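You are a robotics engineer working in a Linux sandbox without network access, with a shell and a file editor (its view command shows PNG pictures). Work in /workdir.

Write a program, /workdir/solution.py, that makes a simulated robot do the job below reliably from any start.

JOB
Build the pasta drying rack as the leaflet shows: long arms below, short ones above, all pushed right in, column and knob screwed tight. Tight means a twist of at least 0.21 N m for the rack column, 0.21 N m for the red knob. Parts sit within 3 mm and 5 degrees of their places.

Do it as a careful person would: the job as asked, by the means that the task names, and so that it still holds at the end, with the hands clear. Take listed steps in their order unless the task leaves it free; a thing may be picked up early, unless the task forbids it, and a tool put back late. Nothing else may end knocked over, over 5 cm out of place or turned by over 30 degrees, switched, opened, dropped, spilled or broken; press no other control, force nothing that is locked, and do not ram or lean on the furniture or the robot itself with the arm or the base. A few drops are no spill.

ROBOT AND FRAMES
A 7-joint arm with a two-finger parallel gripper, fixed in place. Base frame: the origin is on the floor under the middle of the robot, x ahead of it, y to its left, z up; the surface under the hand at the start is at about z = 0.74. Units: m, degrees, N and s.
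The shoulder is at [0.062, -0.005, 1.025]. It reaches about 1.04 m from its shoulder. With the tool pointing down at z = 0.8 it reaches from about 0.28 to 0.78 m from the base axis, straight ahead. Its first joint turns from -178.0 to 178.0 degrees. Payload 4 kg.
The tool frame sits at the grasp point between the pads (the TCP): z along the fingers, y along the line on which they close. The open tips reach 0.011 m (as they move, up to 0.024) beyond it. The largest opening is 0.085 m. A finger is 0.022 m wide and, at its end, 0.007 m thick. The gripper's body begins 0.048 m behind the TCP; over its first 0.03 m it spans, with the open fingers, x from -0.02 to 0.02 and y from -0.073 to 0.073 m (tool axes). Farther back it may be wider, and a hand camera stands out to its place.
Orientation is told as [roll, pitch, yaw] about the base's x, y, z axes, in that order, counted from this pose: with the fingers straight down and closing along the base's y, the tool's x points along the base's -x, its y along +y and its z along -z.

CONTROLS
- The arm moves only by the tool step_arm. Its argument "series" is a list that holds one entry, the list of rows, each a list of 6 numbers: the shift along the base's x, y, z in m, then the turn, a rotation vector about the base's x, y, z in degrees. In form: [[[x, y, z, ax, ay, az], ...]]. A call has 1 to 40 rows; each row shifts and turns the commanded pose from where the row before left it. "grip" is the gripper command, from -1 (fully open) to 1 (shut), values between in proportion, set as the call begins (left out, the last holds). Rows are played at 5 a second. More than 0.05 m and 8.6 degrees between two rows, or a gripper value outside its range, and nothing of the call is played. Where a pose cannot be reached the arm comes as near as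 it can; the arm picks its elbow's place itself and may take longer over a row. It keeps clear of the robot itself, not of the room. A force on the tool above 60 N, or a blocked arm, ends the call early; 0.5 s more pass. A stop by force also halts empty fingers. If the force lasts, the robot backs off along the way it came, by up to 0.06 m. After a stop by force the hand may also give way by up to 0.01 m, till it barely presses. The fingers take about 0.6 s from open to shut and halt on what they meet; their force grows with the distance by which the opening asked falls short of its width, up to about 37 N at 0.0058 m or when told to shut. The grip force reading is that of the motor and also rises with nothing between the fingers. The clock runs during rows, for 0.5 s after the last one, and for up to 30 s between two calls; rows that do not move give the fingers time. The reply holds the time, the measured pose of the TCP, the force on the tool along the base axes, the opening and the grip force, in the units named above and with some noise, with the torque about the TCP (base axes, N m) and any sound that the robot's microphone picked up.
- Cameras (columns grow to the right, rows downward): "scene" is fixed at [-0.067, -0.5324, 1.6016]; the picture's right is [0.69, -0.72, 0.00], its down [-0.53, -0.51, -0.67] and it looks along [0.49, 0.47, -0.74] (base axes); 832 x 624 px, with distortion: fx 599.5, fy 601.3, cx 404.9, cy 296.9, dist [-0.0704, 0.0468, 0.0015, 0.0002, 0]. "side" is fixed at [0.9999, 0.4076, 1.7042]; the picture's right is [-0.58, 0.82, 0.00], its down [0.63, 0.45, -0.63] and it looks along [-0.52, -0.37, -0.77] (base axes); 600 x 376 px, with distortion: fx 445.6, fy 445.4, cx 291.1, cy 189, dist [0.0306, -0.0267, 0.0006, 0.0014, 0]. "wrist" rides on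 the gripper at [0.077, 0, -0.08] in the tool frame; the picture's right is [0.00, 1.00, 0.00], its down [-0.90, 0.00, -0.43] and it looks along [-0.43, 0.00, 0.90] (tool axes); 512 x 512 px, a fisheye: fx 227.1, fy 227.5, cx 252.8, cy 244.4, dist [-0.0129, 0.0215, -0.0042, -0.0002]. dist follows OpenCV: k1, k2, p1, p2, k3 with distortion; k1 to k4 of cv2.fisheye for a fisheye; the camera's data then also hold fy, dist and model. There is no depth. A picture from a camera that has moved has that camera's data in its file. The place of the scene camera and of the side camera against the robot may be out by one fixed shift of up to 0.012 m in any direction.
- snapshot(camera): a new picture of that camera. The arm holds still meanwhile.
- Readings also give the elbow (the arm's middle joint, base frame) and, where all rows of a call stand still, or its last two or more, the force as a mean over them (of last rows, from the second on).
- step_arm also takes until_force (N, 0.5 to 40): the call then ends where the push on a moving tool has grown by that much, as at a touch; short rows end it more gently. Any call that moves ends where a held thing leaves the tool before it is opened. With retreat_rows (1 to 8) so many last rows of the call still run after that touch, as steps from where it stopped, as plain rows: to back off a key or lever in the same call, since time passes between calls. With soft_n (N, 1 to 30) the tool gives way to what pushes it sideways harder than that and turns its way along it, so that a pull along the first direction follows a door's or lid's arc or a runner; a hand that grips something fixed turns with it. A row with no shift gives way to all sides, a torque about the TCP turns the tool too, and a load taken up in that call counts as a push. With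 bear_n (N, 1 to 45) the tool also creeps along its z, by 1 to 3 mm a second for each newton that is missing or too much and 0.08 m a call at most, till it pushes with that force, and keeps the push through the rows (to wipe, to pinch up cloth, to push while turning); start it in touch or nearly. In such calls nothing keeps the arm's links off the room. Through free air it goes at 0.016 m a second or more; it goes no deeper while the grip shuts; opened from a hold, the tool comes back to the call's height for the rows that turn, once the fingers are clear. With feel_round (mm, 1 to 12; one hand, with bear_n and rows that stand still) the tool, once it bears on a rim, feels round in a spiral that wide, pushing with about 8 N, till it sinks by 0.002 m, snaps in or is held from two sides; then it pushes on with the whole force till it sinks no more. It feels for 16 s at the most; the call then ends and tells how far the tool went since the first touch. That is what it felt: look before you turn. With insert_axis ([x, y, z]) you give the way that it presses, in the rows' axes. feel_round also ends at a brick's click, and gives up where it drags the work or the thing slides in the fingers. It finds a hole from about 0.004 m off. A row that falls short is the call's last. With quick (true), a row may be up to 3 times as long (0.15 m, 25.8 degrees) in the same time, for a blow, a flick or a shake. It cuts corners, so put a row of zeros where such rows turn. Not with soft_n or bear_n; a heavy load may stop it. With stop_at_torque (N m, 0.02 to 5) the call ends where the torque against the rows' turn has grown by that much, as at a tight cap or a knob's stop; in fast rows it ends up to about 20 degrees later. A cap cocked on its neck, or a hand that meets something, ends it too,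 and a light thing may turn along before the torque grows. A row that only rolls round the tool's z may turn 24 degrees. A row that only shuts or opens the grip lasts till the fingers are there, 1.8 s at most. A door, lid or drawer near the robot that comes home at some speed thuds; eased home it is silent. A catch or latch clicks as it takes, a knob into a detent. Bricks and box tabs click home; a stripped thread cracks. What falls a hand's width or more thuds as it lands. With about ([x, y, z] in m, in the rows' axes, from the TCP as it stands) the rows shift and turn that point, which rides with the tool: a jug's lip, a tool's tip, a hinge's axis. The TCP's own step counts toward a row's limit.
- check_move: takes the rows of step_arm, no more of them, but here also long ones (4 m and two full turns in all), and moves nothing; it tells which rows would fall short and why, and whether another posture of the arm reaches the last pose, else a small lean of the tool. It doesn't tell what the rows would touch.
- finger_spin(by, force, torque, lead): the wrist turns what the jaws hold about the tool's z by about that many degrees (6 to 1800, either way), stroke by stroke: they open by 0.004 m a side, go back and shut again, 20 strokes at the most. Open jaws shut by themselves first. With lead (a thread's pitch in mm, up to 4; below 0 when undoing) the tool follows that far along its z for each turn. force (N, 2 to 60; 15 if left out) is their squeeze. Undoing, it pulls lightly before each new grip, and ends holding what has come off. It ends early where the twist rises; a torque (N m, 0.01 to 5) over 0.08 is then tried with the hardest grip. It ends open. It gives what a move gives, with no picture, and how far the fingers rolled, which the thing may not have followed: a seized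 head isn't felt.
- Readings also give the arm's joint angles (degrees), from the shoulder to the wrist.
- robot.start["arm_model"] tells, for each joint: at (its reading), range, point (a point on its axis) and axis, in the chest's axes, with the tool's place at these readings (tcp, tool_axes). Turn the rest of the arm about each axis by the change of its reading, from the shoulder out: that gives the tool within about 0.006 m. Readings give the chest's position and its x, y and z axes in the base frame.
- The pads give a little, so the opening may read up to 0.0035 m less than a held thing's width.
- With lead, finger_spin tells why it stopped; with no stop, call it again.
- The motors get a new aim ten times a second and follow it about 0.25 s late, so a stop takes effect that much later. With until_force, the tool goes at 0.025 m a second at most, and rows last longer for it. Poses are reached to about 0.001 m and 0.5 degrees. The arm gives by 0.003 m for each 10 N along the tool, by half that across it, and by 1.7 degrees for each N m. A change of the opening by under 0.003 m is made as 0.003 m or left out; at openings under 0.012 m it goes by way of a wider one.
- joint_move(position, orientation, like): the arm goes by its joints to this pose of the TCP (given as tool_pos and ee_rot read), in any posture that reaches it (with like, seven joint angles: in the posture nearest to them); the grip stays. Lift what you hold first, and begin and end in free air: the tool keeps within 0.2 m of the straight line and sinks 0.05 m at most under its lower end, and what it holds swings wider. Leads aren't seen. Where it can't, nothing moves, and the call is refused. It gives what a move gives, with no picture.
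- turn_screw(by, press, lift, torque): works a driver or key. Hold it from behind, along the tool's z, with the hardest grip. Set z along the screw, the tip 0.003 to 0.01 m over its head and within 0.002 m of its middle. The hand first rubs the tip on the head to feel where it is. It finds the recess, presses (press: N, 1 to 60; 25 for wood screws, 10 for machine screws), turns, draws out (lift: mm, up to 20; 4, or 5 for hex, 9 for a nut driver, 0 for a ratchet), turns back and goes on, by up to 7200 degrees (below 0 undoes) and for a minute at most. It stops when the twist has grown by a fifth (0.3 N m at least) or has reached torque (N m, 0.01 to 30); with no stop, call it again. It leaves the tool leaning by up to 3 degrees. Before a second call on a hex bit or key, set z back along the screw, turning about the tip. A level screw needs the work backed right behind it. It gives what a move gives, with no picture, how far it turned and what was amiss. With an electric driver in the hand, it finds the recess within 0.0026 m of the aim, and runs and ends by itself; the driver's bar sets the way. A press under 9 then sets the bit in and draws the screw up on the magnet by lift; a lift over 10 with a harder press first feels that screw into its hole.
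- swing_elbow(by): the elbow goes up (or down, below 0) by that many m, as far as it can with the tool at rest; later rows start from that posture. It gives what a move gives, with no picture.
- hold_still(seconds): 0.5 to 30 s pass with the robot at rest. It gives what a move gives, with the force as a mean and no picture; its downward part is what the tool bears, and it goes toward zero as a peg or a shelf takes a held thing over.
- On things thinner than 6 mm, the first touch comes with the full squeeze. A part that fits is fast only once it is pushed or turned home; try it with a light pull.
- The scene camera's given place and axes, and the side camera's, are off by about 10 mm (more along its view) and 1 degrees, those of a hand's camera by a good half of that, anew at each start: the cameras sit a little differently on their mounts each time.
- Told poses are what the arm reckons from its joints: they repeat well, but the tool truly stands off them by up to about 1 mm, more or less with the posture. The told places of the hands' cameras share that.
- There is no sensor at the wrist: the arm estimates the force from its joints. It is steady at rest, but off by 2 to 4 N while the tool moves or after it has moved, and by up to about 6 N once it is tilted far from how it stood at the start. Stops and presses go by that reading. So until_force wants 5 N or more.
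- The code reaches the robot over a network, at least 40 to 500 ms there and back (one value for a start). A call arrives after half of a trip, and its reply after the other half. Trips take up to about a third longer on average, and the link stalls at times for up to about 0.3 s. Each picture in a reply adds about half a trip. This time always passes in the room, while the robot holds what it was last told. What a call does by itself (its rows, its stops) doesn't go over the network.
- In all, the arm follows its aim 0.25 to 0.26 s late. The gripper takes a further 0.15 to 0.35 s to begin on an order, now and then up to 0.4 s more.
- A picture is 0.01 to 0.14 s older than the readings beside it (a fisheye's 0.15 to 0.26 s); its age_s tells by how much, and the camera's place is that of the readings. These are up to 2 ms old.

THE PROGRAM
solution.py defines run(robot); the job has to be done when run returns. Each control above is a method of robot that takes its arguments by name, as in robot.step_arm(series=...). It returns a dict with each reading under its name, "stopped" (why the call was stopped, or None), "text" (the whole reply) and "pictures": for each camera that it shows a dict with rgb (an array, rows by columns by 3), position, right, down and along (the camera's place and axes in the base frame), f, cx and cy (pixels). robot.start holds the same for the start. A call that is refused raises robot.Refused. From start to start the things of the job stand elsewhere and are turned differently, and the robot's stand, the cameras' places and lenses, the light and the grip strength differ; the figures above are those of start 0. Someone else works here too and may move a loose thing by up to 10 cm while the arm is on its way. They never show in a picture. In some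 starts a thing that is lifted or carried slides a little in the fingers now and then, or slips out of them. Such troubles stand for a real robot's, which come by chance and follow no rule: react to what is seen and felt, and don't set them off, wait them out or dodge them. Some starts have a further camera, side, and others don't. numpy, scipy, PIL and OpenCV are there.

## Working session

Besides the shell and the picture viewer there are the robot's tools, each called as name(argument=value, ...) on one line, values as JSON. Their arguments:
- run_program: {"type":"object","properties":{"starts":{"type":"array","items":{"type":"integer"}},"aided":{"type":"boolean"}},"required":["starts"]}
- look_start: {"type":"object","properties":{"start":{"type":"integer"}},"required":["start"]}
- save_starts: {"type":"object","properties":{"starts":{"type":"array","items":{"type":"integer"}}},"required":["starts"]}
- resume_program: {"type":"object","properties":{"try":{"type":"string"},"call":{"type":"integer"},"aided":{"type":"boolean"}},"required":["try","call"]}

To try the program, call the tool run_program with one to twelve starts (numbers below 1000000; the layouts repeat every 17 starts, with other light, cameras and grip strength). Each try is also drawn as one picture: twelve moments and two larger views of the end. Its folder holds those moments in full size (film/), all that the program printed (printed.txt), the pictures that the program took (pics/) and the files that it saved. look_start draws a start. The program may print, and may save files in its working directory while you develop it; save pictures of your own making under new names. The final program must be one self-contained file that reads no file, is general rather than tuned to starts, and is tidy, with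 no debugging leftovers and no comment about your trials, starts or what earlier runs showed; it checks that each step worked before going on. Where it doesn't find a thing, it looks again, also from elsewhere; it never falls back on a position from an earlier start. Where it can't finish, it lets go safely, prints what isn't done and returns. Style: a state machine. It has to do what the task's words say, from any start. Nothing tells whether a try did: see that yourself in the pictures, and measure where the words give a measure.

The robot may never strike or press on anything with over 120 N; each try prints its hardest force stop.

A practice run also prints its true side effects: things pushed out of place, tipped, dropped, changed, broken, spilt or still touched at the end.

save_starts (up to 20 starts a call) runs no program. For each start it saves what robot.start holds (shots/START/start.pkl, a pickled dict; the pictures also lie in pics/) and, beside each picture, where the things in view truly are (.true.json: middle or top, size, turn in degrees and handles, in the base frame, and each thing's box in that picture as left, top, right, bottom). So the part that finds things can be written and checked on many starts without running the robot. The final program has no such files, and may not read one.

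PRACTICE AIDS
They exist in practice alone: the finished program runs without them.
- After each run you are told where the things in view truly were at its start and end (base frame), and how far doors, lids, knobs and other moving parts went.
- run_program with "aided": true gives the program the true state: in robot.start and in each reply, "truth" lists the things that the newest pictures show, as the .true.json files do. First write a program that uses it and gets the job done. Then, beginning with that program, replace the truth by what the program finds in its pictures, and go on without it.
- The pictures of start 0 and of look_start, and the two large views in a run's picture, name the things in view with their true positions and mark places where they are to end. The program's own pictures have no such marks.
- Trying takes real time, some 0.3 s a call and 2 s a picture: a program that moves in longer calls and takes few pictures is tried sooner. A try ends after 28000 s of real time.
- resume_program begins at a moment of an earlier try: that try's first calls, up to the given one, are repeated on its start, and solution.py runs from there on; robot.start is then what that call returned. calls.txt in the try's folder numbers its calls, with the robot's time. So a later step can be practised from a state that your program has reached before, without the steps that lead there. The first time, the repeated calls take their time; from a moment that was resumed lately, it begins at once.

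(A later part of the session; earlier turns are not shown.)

View /tmp/m0.png

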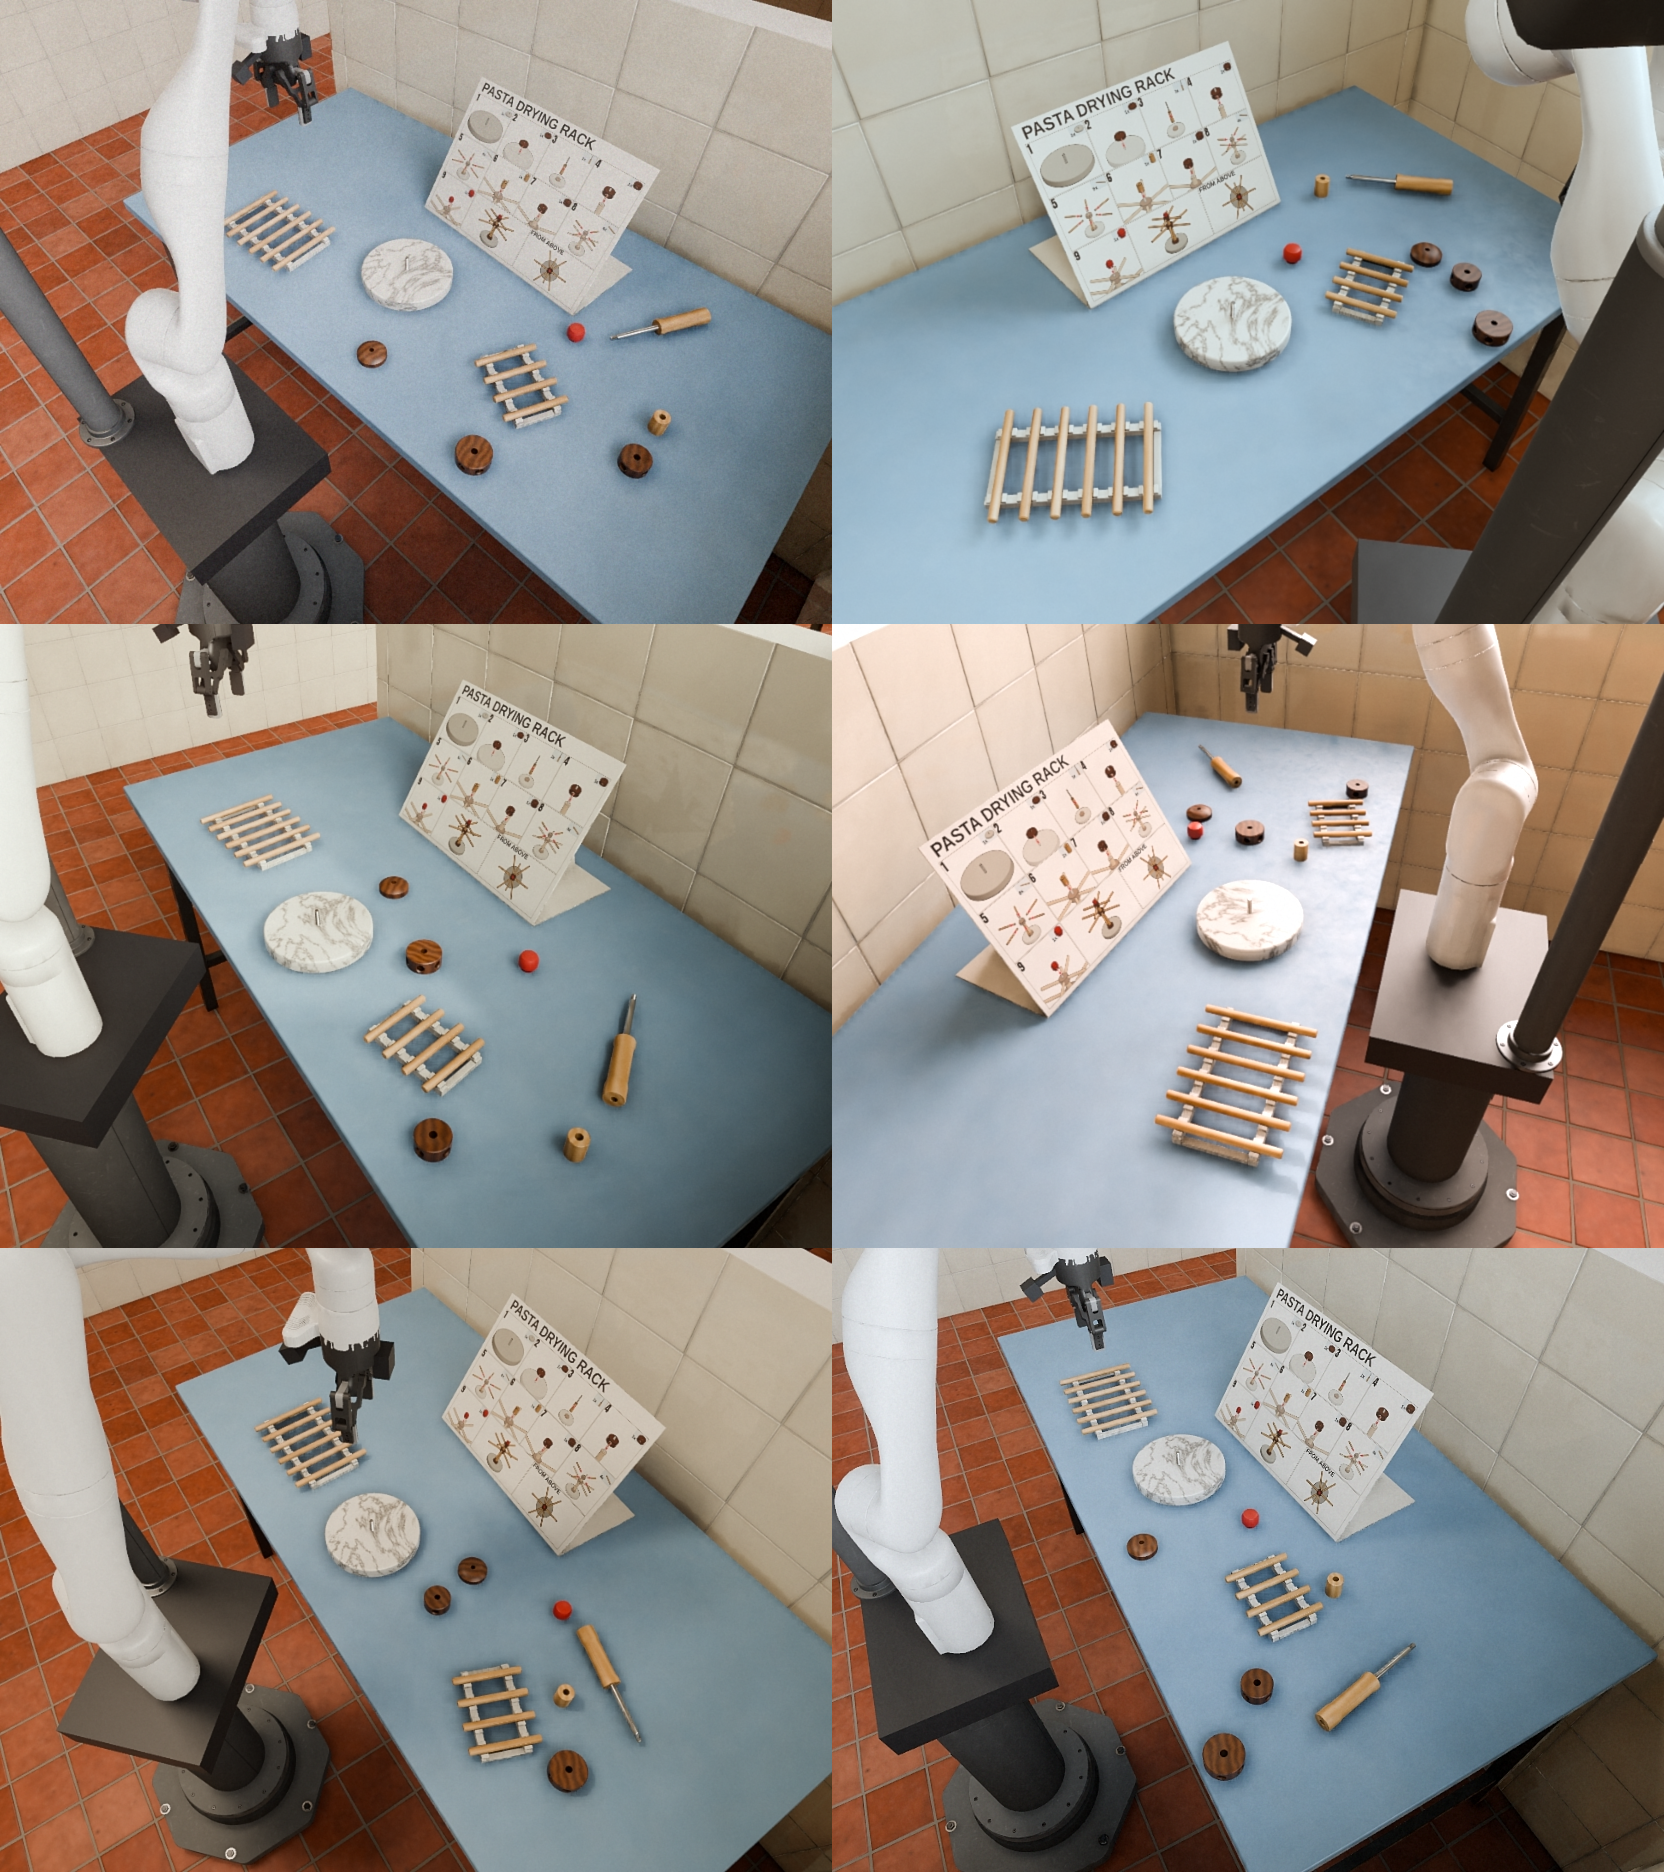

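View /tmp/leaf.png

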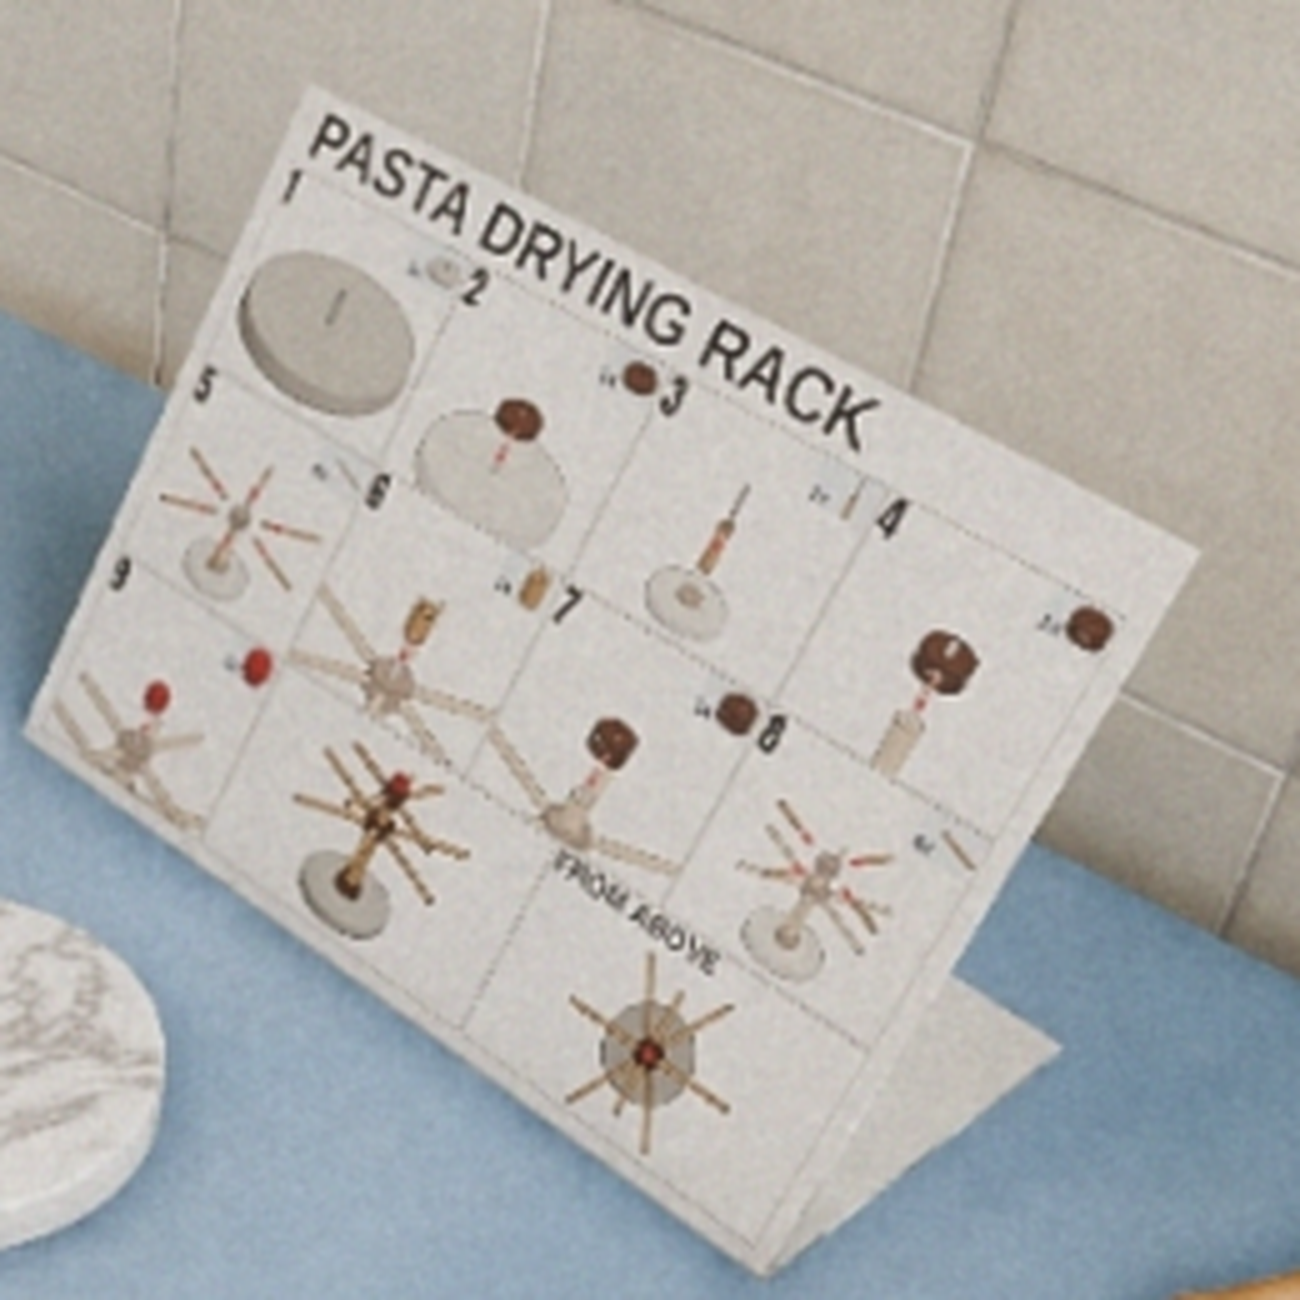

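View /tmp/m1.png

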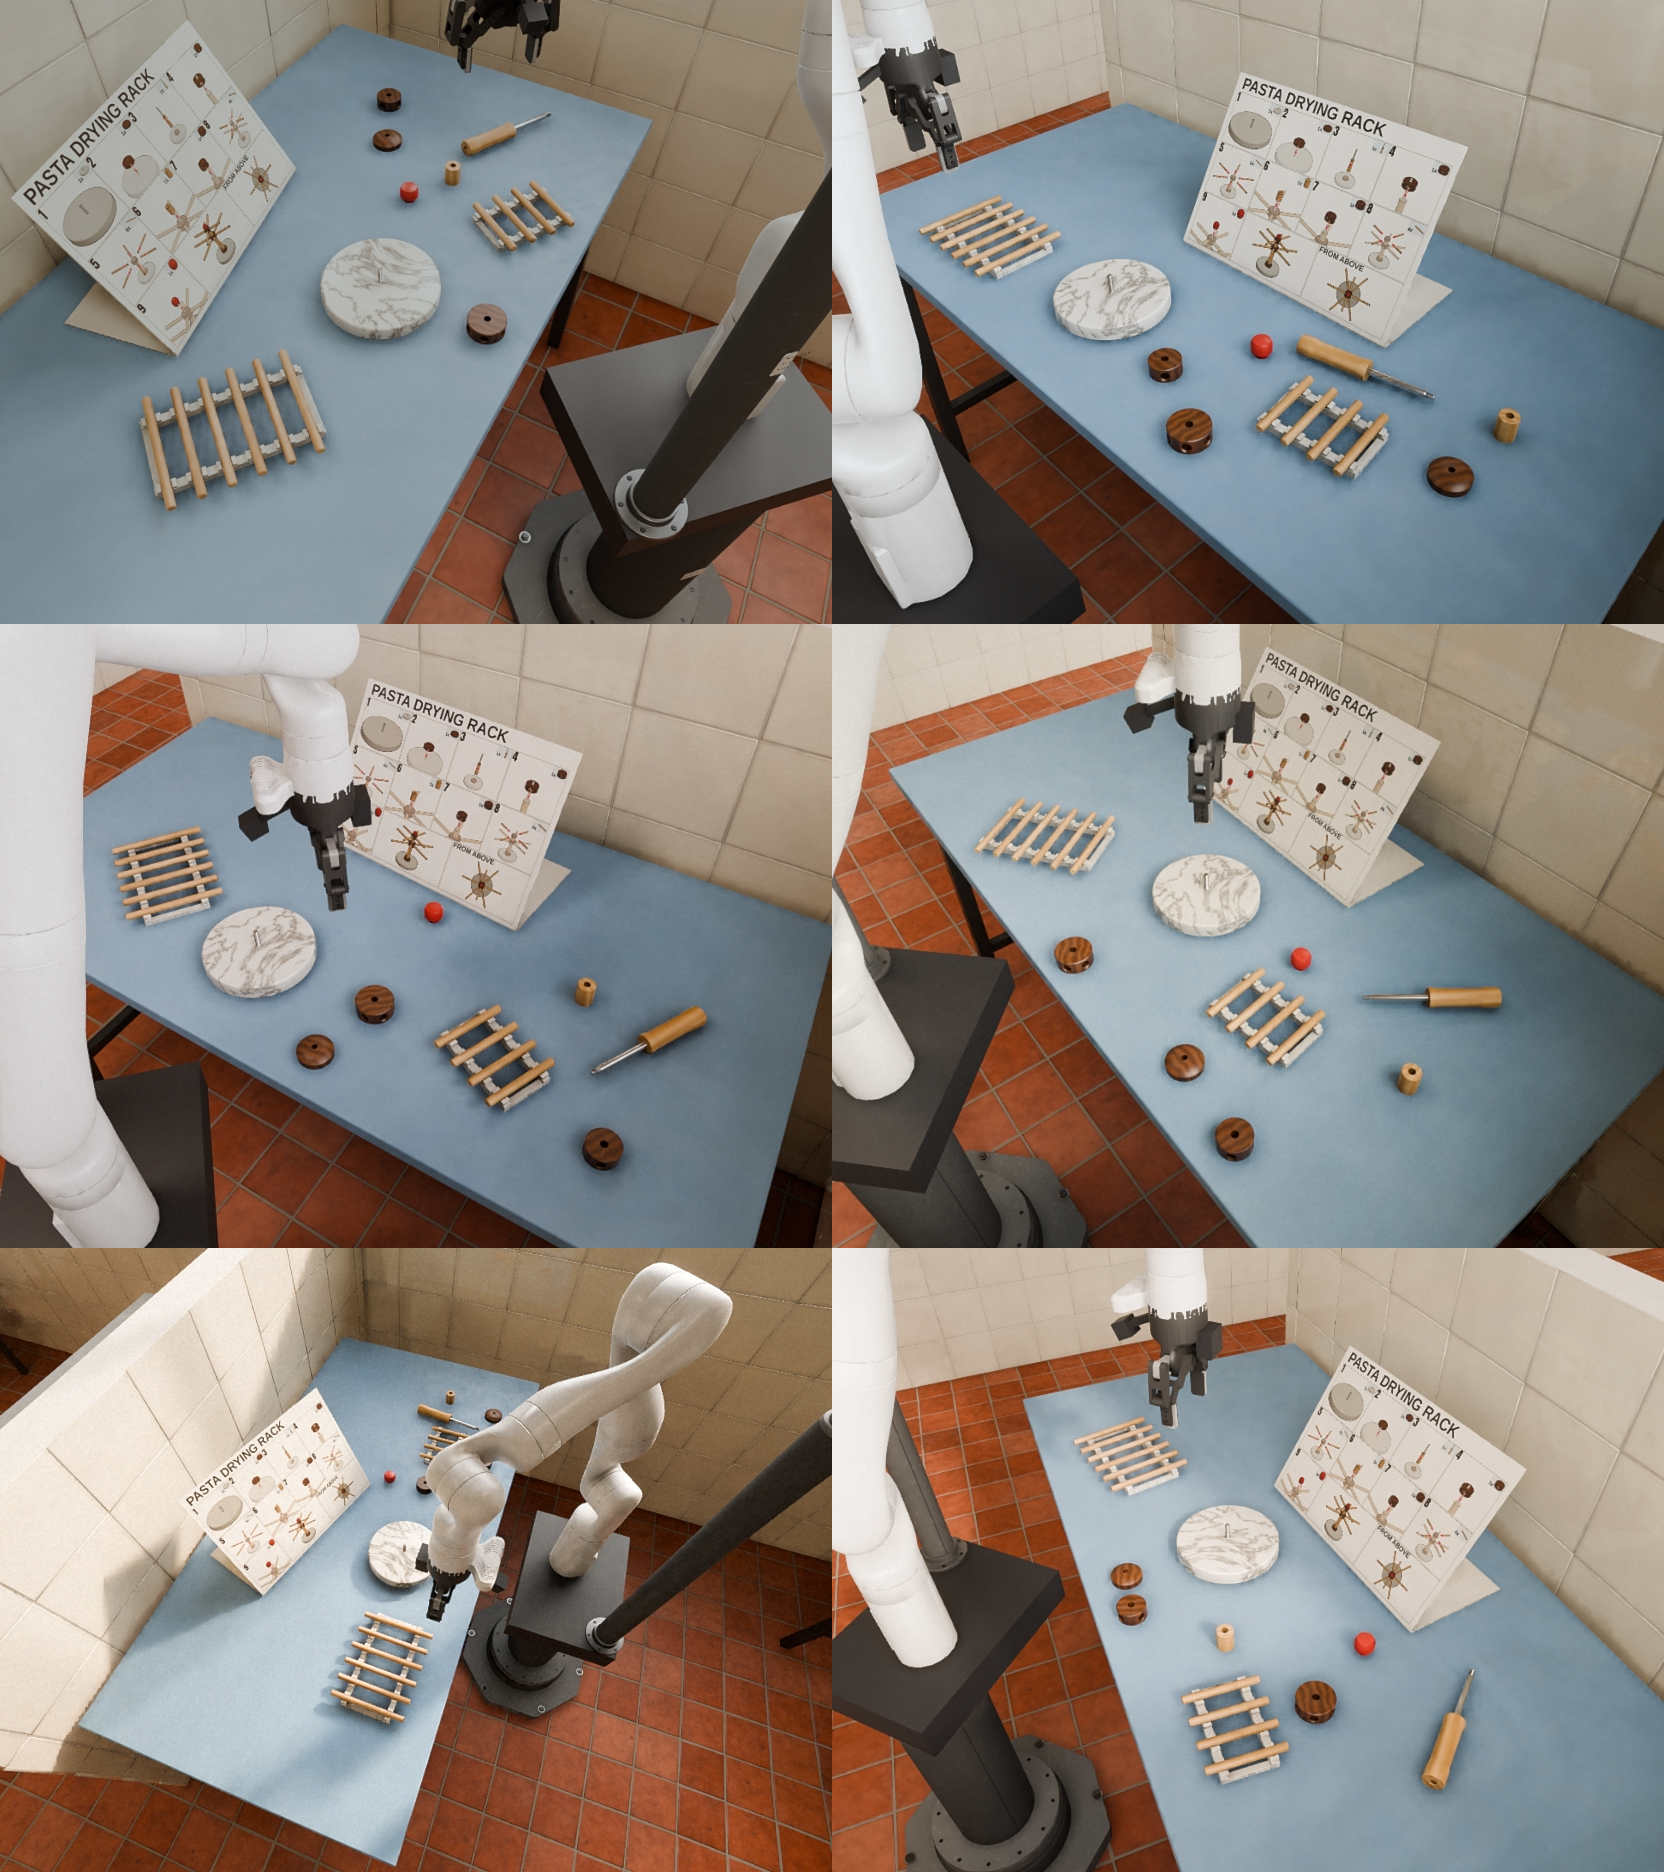

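View /tmp/m2.png

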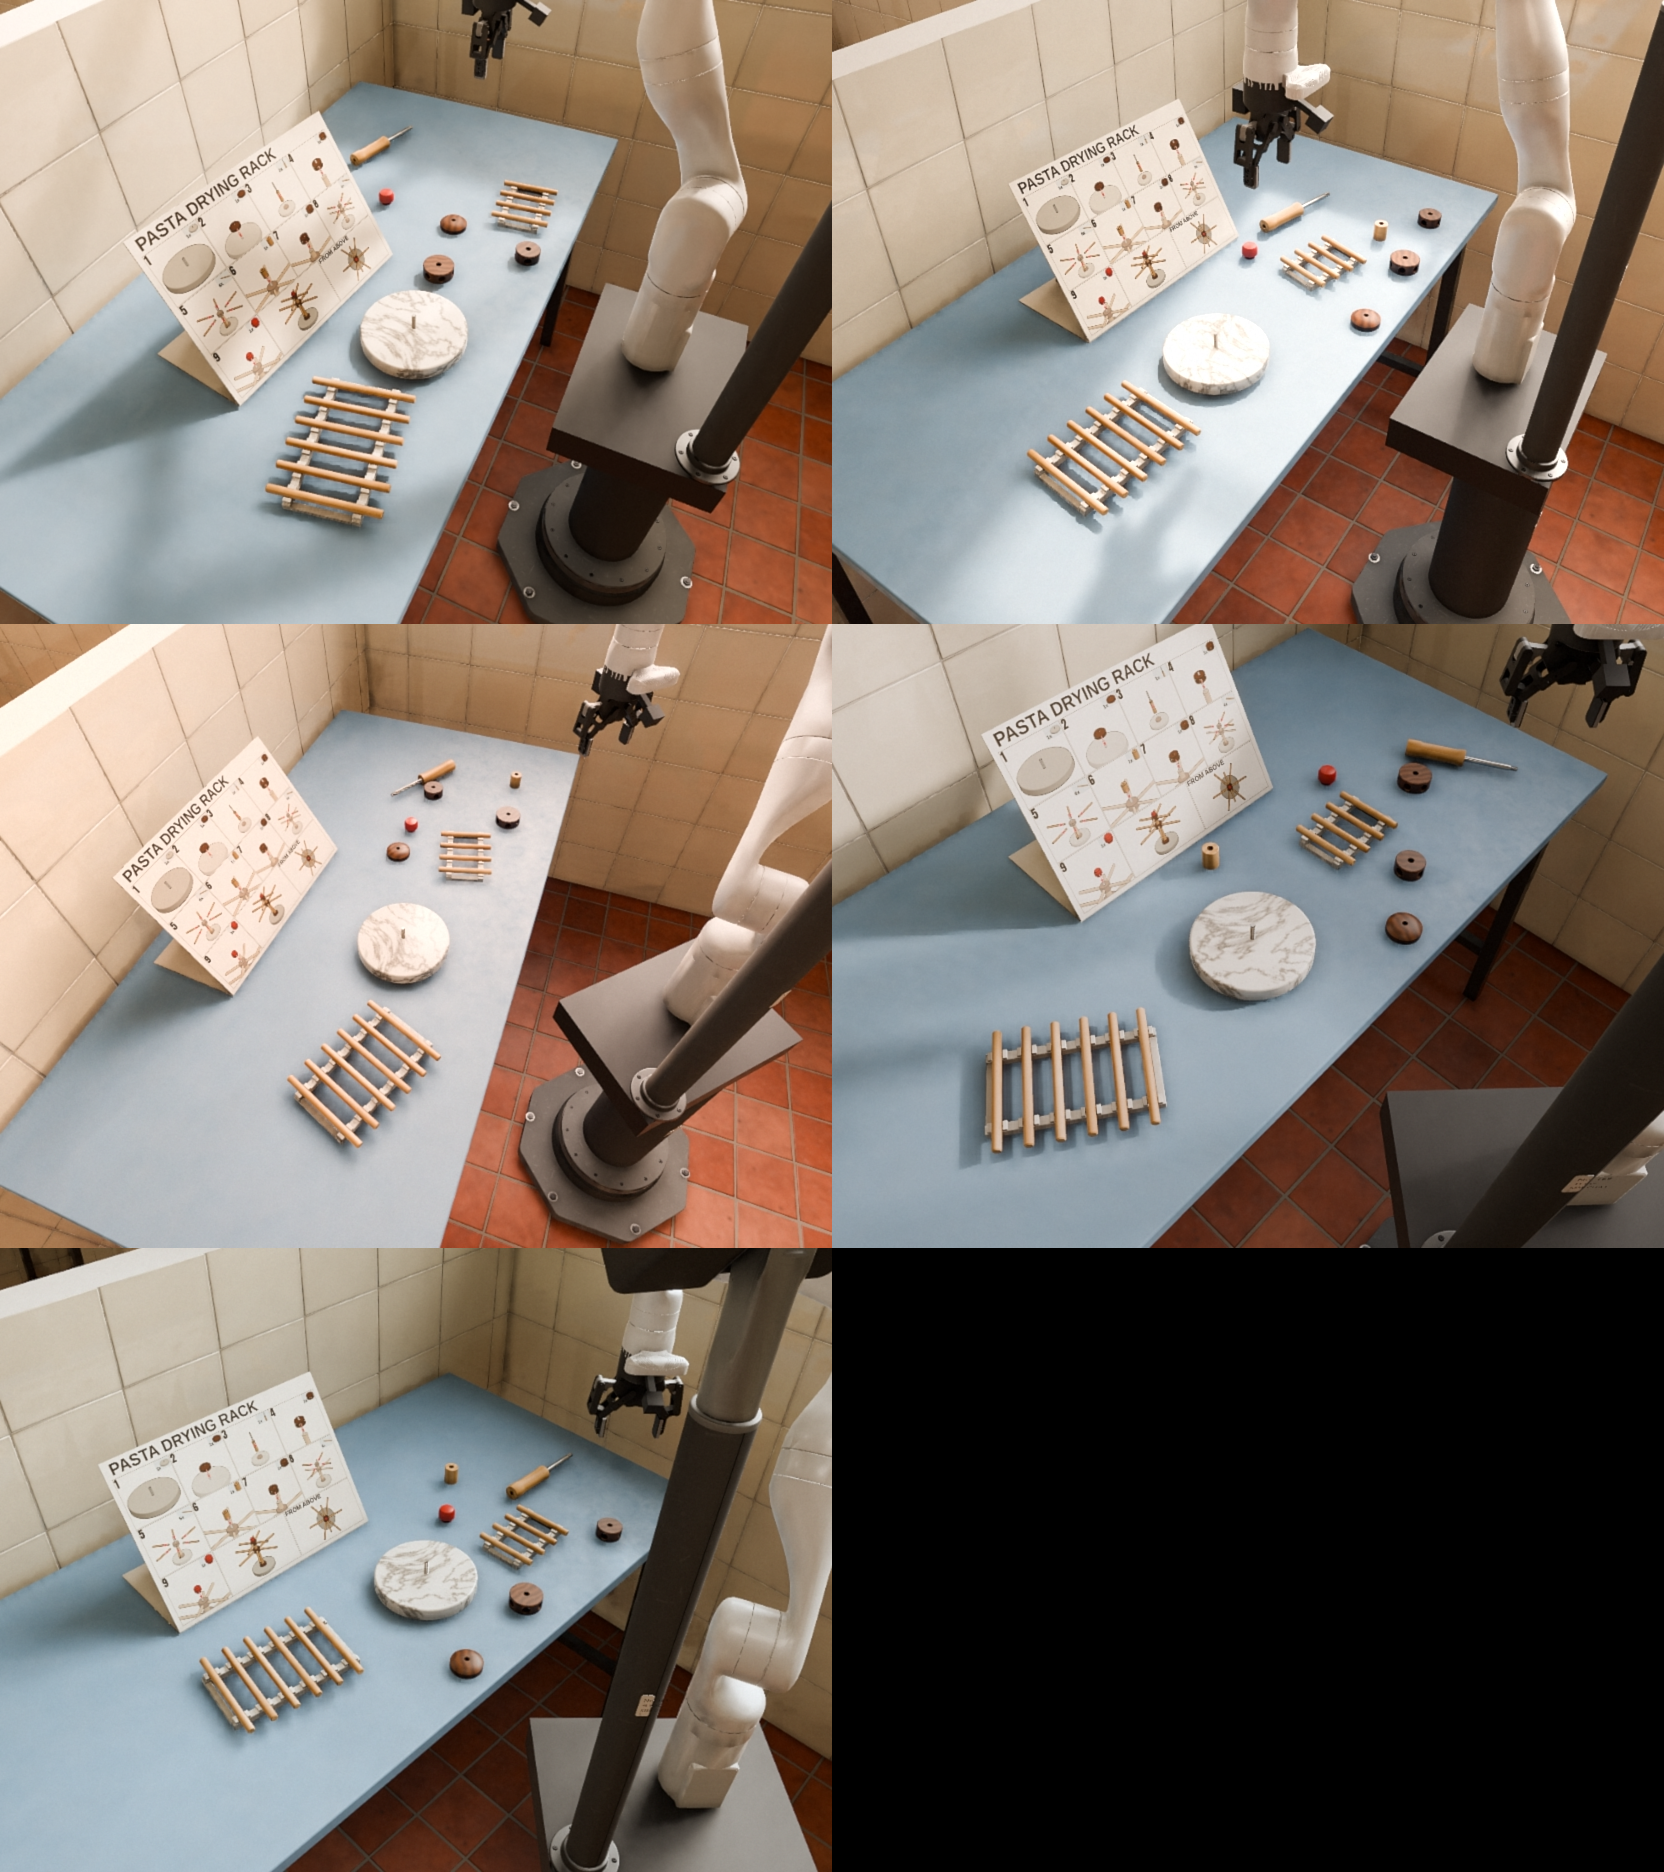

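```bash
cd /workdir; python3 -c "
import json,pickle,numpy as np
np.set_printoptions(precision=3,suppress=True)
for i in range(17):
    s=pickle.load(open(f'shots/{i}/start.pkl','rb'))
    T={}
    for n in ['scene','wrist','side']:
        for t in json.load(open(f'shots/{i}/pics/000_{n}.true.json'))['things']:
            T[(t['name'],tuple(t['centre']))]=t
    print(i,s['tool_pos'],s['ee_rot'],s['chest position'],s['arm_model']['point'][1],list(s['pictures']), s['pictures']['wrist']['f'])
    seen=set()
    for (n,c),t in T.items():
        if n in seen: continue
        seen.add(n)
        print('   ',n,c,t['size'],t['yaw'],t['foot_top_z'],sum(1 for k in T if k[0]==n))
" | awk 'NR<=30 || /^[0-9]/ || /marble/ || /column/ || /knob/'
```

```text
0 [0.4664, 0.2794, 1.0457] [0.1, 0.0, -0.1] [0.0, -0.0, 1.0248] [0.0622, -0.0049, 0.0] ['scene', 'wrist', 'side'] 227.1
    marble foot (0.525, 0.046, 0.768) [0.18, 0.18, 0.057] -83.0 [0.74, 0.797] 1
    dark foot collar (0.343, -0.043, 0.749) [0.054, 0.054, 0.018] -147.0 [0.74, 0.758] 1
    large hub (0.314, -0.3, 0.752) [0.058, 0.058, 0.024] 57.0 [0.74, 0.764] 1
    long rack arm (0.421, 0.435, 0.758) [0.012, 0.012, 0.165] -88.0 [0.752, 0.764] 6
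    spacer sleeve (0.56, -0.481, 0.758) [0.027, 0.026, 0.036] 68.0 [0.74, 0.776] 1
    small hub (0.478, -0.486, 0.752) [0.048, 0.048, 0.024] 68.0 [0.74, 0.764] 1
    short rack arm (0.497, -0.22, 0.758) [0.012, 0.012, 0.115] -117.0 [0.752, 0.764] 4
    rack column (0.747, -0.383, 0.754) [0.03, 0.03, 0.2] 150.0 [0.738, 0.77] 1
1 [0.4938, -0.0732, 0.9883] [0.0, 0.0, 0.1] [-0.0, 0.0001, 1.0248] [0.0632, -0.0043, 0.0] ['scene', 'wrist', 'side'] 227.1
    marble foot (0.492, 0.412, 0.768) [0.18, 0.18, 0.057] -80.0 [0.74, 0.797] 1
    dark foot collar (0.699, 0.102, 0.749) [0.054, 0.054, 0.018] 42.0 [0.74, 0.758] 1
    large hub (0.533, 0.011, 0.752) [0.058, 0.058, 0.024] -18.0 [0.74, 0.764] 1
    long rack arm (0.2, 0.678, 0.758) [0.012, 0.012, 0.165] -79.0 [0.752, 0.764] 6
    spacer sleeve (0.855, 0.289, 0.758) [0.027, 0.026, 0.036] -39.0 [0.74, 0.776] 1
    small hub (0.645, 0.041, 0.752) [0.048, 0.048, 0.024] -171.0 [0.74, 0.764] 1
    short rack arm (0.551, 0.216, 0.758) [0.012, 0.012, 0.115] -16.0 [0.752, 0.764] 4
    rack column (0.895, 0.144, 0.754) [0.03, 0.03, 0.2] 87.0 [0.738, 0.77] 1
2 [0.1786, 0.4239, 1.0779] [0.0, 0.0, 0.1] [-0.0, 0.0, 1.0248] [0.0652, -0.0015, 0.0] ['scene', 'wrist', 'side'] 227.1
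    marble foot (0.352, 0.279, 0.768) [0.18, 0.18, 0.057] 44.0 [0.74, 0.797] 1
    dark foot collar (0.446, 0.428, 0.749) [0.054, 0.054, 0.018] -55.0 [0.74, 0.758] 1
    large hub (0.534, 0.256, 0.752) [0.058, 0.058, 0.024] 30.0 [0.74, 0.764] 1
    long rack arm (0.067, 0.606, 0.758) [0.012, 0.012, 0.165] -40.0 [0.752, 0.764] 6
    spacer sleeve (0.78, -0.035, 0.758) [0.027, 0.026, 0.036] -63.0 [0.74, 0.776] 1
    small hub (0.607, -0.062, 0.752) [0.048, 0.048, 0.024] 147.0 [0.74, 0.764] 1
    short rack arm (0.519, 0.116, 0.758) [0.012, 0.012, 0.115] -33.0 [0.752, 0.764] 4
    rack column (0.843, 0.142, 0.754) [0.03, 0.03, 0.2] 80.0 [0.738, 0.77] 1
3 [0.4719, -0.2693, 1.0082] [0.0, -0.1, 0.0] [0.0001, 0.0, 1.0246] [0.0585, -0.0052, 0.0] ['scene', 'wrist', 'side'] 227.1
    marble foot (0.397, 0.038, 0.768) [0.18, 0.18, 0.057] -58.0 [0.74, 0.797] 1
    dark foot collar (0.596, -0.253, 0.749) [0.054, 0.054, 0.018] -145.0 [0.74, 0.758] 1
    rack column (0.626, -0.453, 0.754) [0.03, 0.03, 0.2] -46.0 [0.738, 0.77] 1
4 [0.3264, 0.3232, 1.0809] [0.0, 0.0, 0.0] [0.0002, -0.0001, 1.0249] [0.0641, -0.0035, 0.0] ['scene', 'wrist', 'side'] 227.1
    marble foot (0.325, 0.34, 0.768) [0.18, 0.18, 0.057] 35.0 [0.74, 0.797] 1
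    rack column (0.778, 0.133, 0.754) [0.03, 0.03, 0.2] -62.0 [0.738, 0.77] 1
5 [0.4269, 0.3305, 0.9883] [0.0, 0.0, 0.0] [-0.0002, 0.0, 1.0248] [0.0632, -0.0043, 0.0] ['scene', 'wrist', 'side'] 227.1
    marble foot (0.512, 0.169, 0.768) [0.18, 0.18, 0.057] -3.0 [0.74, 0.797] 1
    rack column (0.578, -0.378, 0.754) [0.03, 0.03, 0.2] 12.0 [0.738, 0.77] 1
6 [0.461, 0.2087, 1.0466] [0.0, 0.0, 0.0] [-0.0, -0.0, 1.025] [0.0603, -0.0054, 0.0] ['scene', 'wrist', 'side'] 227.1
    marble foot (0.358, 0.404, 0.768) [0.18, 0.18, 0.057] -30.0 [0.74, 0.797] 1
    rack column (0.659, 0.082, 0.754) [0.03, 0.03, 0.2] -73.0 [0.738, 0.77] 1
7 [0.3156, 0.3344, 1.0243] [-0.1, 0.1, 0.0] [0.0001, 0.0001, 1.0249] [0.0642, -0.0034, 0.0] ['scene', 'wrist', 'side'] 227.1
    marble foot (0.487, 0.221, 0.768) [0.18, 0.18, 0.057] -57.0 [0.74, 0.797] 1
    rack column (0.623, -0.16, 0.754) [0.03, 0.03, 0.2] -79.0 [0.738, 0.77] 1
8 [0.382, 0.2557, 1.0036] [0.1, 0.1, -0.1] [0.0001, 0.0, 1.0248] [0.0624, -0.0048, 0.0] ['scene', 'wrist', 'side'] 227.1
    marble foot (0.27, 0.399, 0.768) [0.18, 0.18, 0.057] -34.0 [0.74, 0.797] 1
    rack column (0.784, 0.08, 0.754) [0.03, 0.03, 0.2] -165.0 [0.738, 0.77] 1
9 [0.4767, 0.261, 1.0444] [0.0, 0.0, 0.1] [-0.0, -0.0, 1.0249] [0.0619, -0.005, 0.0] ['scene', 'wrist', 'side'] 227.1
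    marble foot (0.45, 0.392, 0.768) [0.18, 0.18, 0.057] 10.0 [0.74, 0.797] 1
    rack column (0.808, 0.213, 0.754) [0.03, 0.03, 0.2] -173.0 [0.738, 0.77] 1
10 [0.3165, 0.3056, 0.9912] [0.0, 0.0, 0.1] [-0.0001, 0.0001, 1.0248] [0.0638, -0.0038, 0.0] ['scene', 'wrist', 'side'] 227.1
    marble foot (0.456, 0.127, 0.768) [0.18, 0.18, 0.057] 84.0 [0.74, 0.797] 1
    rack column (0.487, -0.365, 0.754) [0.03, 0.03, 0.2] 174.0 [0.738, 0.77] 1
11 [0.3824, 0.3091, 1.067] [-0.1, 0.0, -0.1] [-0.0, -0.0001, 1.0248] [0.0635, -0.0041, 0.0] ['scene', 'wrist', 'side'] 227.1
    marble foot (0.412, 0.378, 0.768) [0.18, 0.18, 0.057] -64.0 [0.74, 0.797] 1
    rack column (0.843, 0.161, 0.754) [0.03, 0.03, 0.2] 84.0 [0.738, 0.77] 1
12 [0.4717, -0.27, 1.0458] [0.0, 0.0, 0.0] [0.0, 0.0001, 1.0247] [0.0586, -0.0052, 0.0] ['scene', 'wrist', 'side'] 227.1
    marble foot (0.427, 0.144, 0.768) [0.18, 0.18, 0.057] 86.0 [0.74, 0.797] 1
    rack column (0.746, -0.367, 0.754) [0.03, 0.03, 0.2] -106.0 [0.738, 0.77] 1
13 [0.4289, 0.1644, 1.077] [-0.1, 0.1, 0.0] [0.0, 0.0001, 1.0249] [0.06, -0.0054, 0.0] ['scene', 'wrist', 'side'] 227.1
    marble foot (0.468, 0.253, 0.768) [0.18, 0.18, 0.057] -97.0 [0.74, 0.797] 1
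    rack column (0.584, -0.217, 0.754) [0.03, 0.03, 0.2] -104.0 [0.738, 0.77] 1
14 [0.4594, -0.0204, 1.0394] [-0.1, 0.0, 0.0] [-0.0001, 0.0001, 1.0247] [0.0643, 0.0032, 0.0] ['scene', 'wrist', 'side'] 227.1
    marble foot (0.4, 0.423, 0.768) [0.18, 0.18, 0.057] 102.0 [0.74, 0.797] 1
    rack column (0.846, 0.165, 0.754) [0.03, 0.03, 0.2] 103.0 [0.738, 0.77] 1
15 [0.4591, 0.0297, 1.0939] [0.0, -0.1, 0.0] [0.0, -0.0001, 1.0247] [0.0562, -0.0038, 0.0] ['scene', 'wrist', 'side'] 227.1
    marble foot (0.391, 0.38, 0.768) [0.18, 0.18, 0.057] 33.0 [0.74, 0.797] 1
    rack column (0.805, -0.012, 0.754) [0.03, 0.03, 0.2] -108.0 [0.738, 0.77] 1
16 [0.5421, 0.0397, 1.0075] [0.0, -0.1, 0.0] [0.0001, 0.0, 1.0248] [0.0577, -0.0048, 0.0] ['scene', 'wrist', 'side'] 227.1
    marble foot (0.45, 0.368, 0.768) [0.18, 0.18, 0.057] 40.0 [0.74, 0.797] 1
    rack column (0.768, 0.123, 0.754) [0.03, 0.03, 0.2] -45.0 [0.738, 0.77] 1
```

```bash
cd /workdir; python3 -c "
import json,pickle,numpy as np
np.set_printoptions(precision=3,suppress=True)
for i in range(17):
    T={}
    for n in ['scene','wrist','side']:
        for t in json.load(open(f'shots/{i}/pics/000_{n}.true.json'))['things']:
            T[(t['name'],tuple(t['centre']))]=t
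    out=[]
    for name in ['marble foot','dark foot collar','rack column','large hub','spacer sleeve','small hub','long rack arm','short rack arm','red knob']:
        L=[t for (n,c),t in T.items() if n==name]
        if not L: continue
        c=np.mean([t['centre'] for t in L],0)
        out.append('%s r%.2f a%.0f'%(name.replace('rack ','').replace('dark foot ','').replace('marble ','').replace('spacer ',''),np.hypot(c[0]-0.06,c[1]),np.degrees(np.arctan2(c[1],c[0]-0.06))))
    print(i,' | '.join(out))
print(set(k[0] for k in T))
"
```

```text
0 foot r0.47 a6 | collar r0.29 a-9 | column r0.79 a-29 | large hub r0.39 a-50 | sleeve r0.69 a-44 | small hub r0.64 a-49 | long arm r0.50 a43 | short arm r0.49 a-33
1 foot r0.60 a44 | collar r0.65 a9 | column r0.85 a10 | large hub r0.47 a1 | sleeve r0.85 a20 | small hub r0.59 a4 | long arm r0.61 a75 | short arm r0.58 a20
2 foot r0.40 a44 | collar r0.58 a48 | column r0.80 a10 | large hub r0.54 a28 | sleeve r0.72 a-3 | small hub r0.55 a-6 | long arm r0.55 a82 | short arm r0.51 a9
3 foot r0.34 a6 | collar r0.59 a-25 | column r0.72 a-39 | large hub r0.46 a-27 | sleeve r0.34 a-30 | small hub r0.49 a-61 | long arm r0.43 a53 | short arm r0.39 a-50
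4 foot r0.43 a52 | collar r0.55 a33 | column r0.73 a10 | large hub r0.66 a-2 | sleeve r0.65 a8 | small hub r0.47 a29 | long arm r0.55 a82 | short arm r0.54 a5
5 foot r0.48 a21 | collar r0.32 a4 | column r0.64 a-36 | large hub r0.47 a-54 | sleeve r0.60 a-20 | small hub r0.48 a-40 | long arm r0.60 a48 | short arm r0.50 a-20
6 foot r0.50 a54 | collar r0.71 a25 | column r0.60 a8 | large hub r0.33 a55 | sleeve r0.56 a24 | small hub r0.80 a20 | long arm r0.66 a79 | short arm r0.41 a20
7 foot r0.48 a27 | collar r0.60 a-35 | column r0.59 a-16 | large hub r0.33 a-12 | sleeve r0.70 a-31 | small hub r0.38 a7 | long arm r0.66 a53 | short arm r0.48 a-22
8 foot r0.45 a62 | collar r0.33 a35 | column r0.73 a6 | large hub r0.44 a34 | sleeve r0.70 a15 | small hub r0.60 a-5 | long arm r0.64 a84 | short arm r0.52 a13
9 foot r0.55 a45 | collar r0.41 a9 | column r0.78 a16 | large hub r0.31 a48 | sleeve r0.71 a5 | small hub r0.49 a-5 | long arm r0.52 a82 | short arm r0.53 a16
10 foot r0.42 a18 | collar r0.53 a-55 | column r0.56 a-41 | large hub r0.37 a-39 | sleeve r0.64 a-45 | small hub r0.43 a-13 | long arm r0.53 a50 | short arm r0.48 a-32
11 foot r0.52 a47 | collar r0.33 a48 | column r0.80 a12 | large hub r0.61 a12 | sleeve r0.47 a22 | small hub r0.32 a33 | long arm r0.55 a84 | short arm r0.51 a5
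12 foot r0.39 a21 | collar r0.45 a-21 | column r0.78 a-28 | large hub r0.39 a-3 | sleeve r0.63 a-11 | small hub r0.29 a-28 | long arm r0.53 a46 | short arm r0.42 a-42
13 foot r0.48 a32 | collar r0.24 a6 | column r0.57 a-22 | large hub r0.30 a-34 | sleeve r0.41 a-35 | small hub r0.44 a-51 | long arm r0.65 a50 | short arm r0.39 a-12
14 foot r0.54 a51 | collar r0.67 a29 | column r0.80 a12 | large hub r0.57 a4 | sleeve r0.68 a-4 | small hub r0.75 a12 | long arm r0.60 a78 | short arm r0.54 a21
15 foot r0.50 a49 | collar r0.39 a23 | column r0.75 a-1 | large hub r0.70 a7 | sleeve r0.67 a41 | small hub r0.50 a15 | long arm r0.62 a79 | short arm r0.60 a21
16 foot r0.54 a43 | collar r0.37 a56 | column r0.72 a10 | large hub r0.40 a30 | sleeve r0.76 a24 | small hub r0.53 a2 | long arm r0.62 a73 | short arm r0.54 a20
{'spacer sleeve', 'long rack arm', 'small hub', 'dark foot collar', 'rack column', 'marble foot', 'short rack arm', 'large hub'}
```

look_start(start=7)

```text
t: 0.0
tool_pos: [0.3156, 0.3344, 1.0243]
ee_rot: [-0.1, 0.1, 0.0]
wrist_force: [0.0, 0.0, 0.0]
torque: [0.0, 0.0, 0.0]
opening: 0.085
finger_force: 0.1
joint angles: [51.1, 16.9, -1.8, 90.5, 0.5, 72.8, 127.1]
elbow: [0.1409, 0.0911, 1.4279]
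chest position: [0.0001, 0.0001, 1.0249]
chest axes: [[1.0, -0.0002, 0.0], [0.0002, 1.0, 0.0], [0.0, 0.0, 1.0]]
pictures: runs/002_start7/pics/000_scene.png, runs/002_start7/pics/000_wrist.png, runs/002_start7/pics/000_side.png
```

View /workdir/runs/002_start7/pics/000_scene.png

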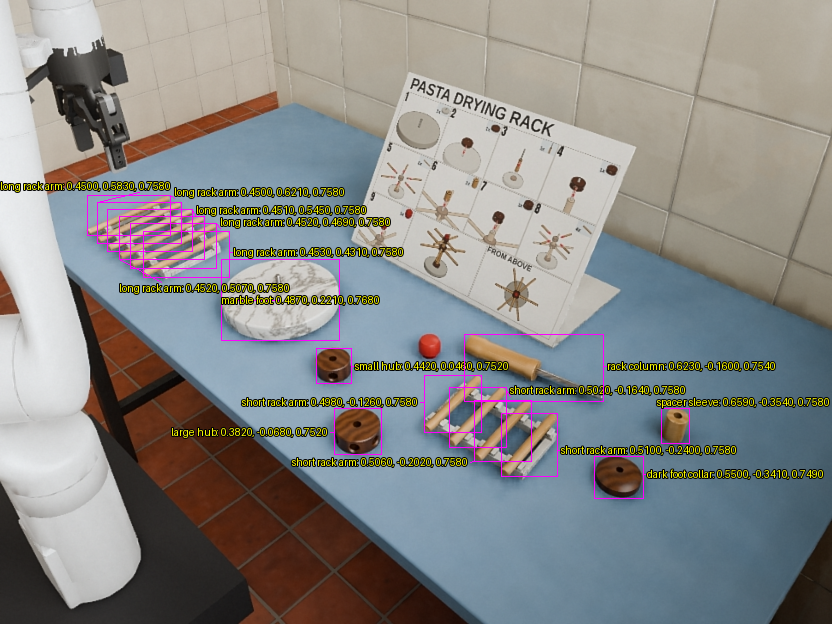

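View /workdir/shots/7/pics/000_wrist.png

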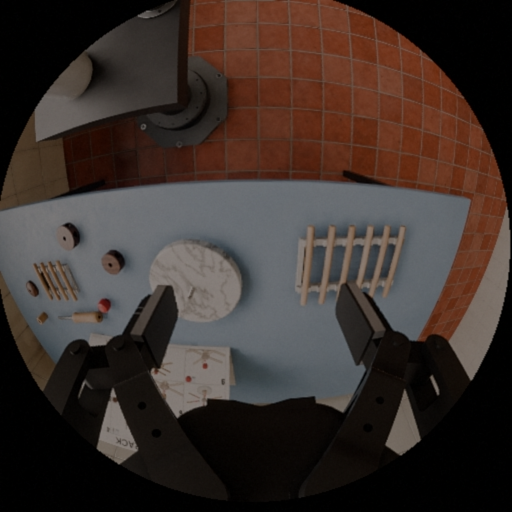

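```bash
mkdir -p /workdir/dev; cd /workdir; cat > dev/geo.py <<'EOF'
import numpy as np, cv2, json, pickle
from scipy.spatial.transform import Rotation as Rot
def cam_R(p):
    return np.array([p['right'],p['down'],p['along']],float).T
def project(p,X):
    X=np.atleast_2d(np.asarray(X,float)); c=(X-np.array(p['position']))@cam_R(p)
    d=np.array(p['dist'],float)
    if p['model']=='fisheye':
        r=np.hypot(c[:,0],c[:,1]); th=np.arctan2(r,c[:,2]); t2=th*th
        s=th*(1+t2*(d[0]+t2*(d[1]+t2*(d[2]+t2*d[3]))))/np.maximum(r,1e-12)
        x,y=c[:,0]*s,c[:,1]*s
    else:
        a,b=c[:,0]/c[:,2],c[:,1]/c[:,2]; r2=a*a+b*b
        k=1+r2*(d[0]+r2*(d[1]+r2*d[4]))
        x=a*k+2*d[2]*a*b+d[3]*(r2+2*a*a); y=b*k+d[2]*(r2+2*b*b)+2*d[3]*a*b
    return np.c_[p['f']*x+p['cx'],p['fy']*y+p['cy']]
def rays(p,uv):
    uv=np.atleast_2d(np.asarray(uv,float)); d=np.array(p['dist'],float)
    x=(uv[:,0]-p['cx'])/p['f']; y=(uv[:,1]-p['cy'])/p['fy']
    if p['model']=='fisheye':
        rd=np.hypot(x,y); th=rd.copy()
        for _ in range(8):
            t2=th*th; th=rd/(1+t2*(d[0]+t2*(d[1]+t2*(d[2]+t2*d[3]))))
        s=np.sin(th)/np.maximum(rd,1e-12); c=np.c_[x*s,y*s,np.cos(th)]
    else:
        n=cv2.undistortPoints(np.c_[x,y].reshape(-1,1,2),np.eye(3),d).reshape(-1,2)
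        c=np.c_[n,np.ones(len(n))]; c/=np.linalg.norm(c,axis=1)[:,None]
    return c@cam_R(p).T
def onz(p,uv,z):
    r=rays(p,uv); o=np.array(p['position']); return o+r*((z-o[2])/r[:,2])[:,None]
def tri(obs):
    A=np.zeros((3,3)); b=np.zeros(3)
    for p,uv in obs:
        r=rays(p,uv)[0]; M=np.eye(3)-np.outer(r,r); A+=M; b+=M@np.array(p['position'])
    return np.linalg.solve(A,b)
def start(i): return pickle.load(open(f'/workdir/shots/{i}/start.pkl','rb'))
EOF
python3 -c "
import sys; sys.path.insert(0,'dev')
from geo import *
s=start(7); p=s['pictures']['scene']
print(onz(p,[[352,241],[556,345],[620,289],[430,346]],0.74))
print(onz(p,[[430,346]],0.755))
b=onz(p,[[352,241],[556,345]],0.74); u=(b[1]-b[0]); print(np.linalg.norm(u)); u/=np.linalg.norm(u)
for k,uv in enumerate([[409,72],[636,147]]):
    r=rays(p,uv)[0]; o=p['position']; t=((b[k]-o)@u)/(r@u); print(o+t*r)
"

```

```text
[[ 0.72399745  0.2868815   0.74      ]
 [ 0.73344157 -0.14381975  0.74      ]
 [ 0.92540617 -0.1405312   0.74      ]
 [ 0.60318195 -0.00852675  0.74      ]]
[[ 0.58974522 -0.02010789  0.755     ]]
0.43080477893056296
[0.87645203 0.29022442 1.00992544]
[ 0.88160068 -0.14057102  1.00841972]
```

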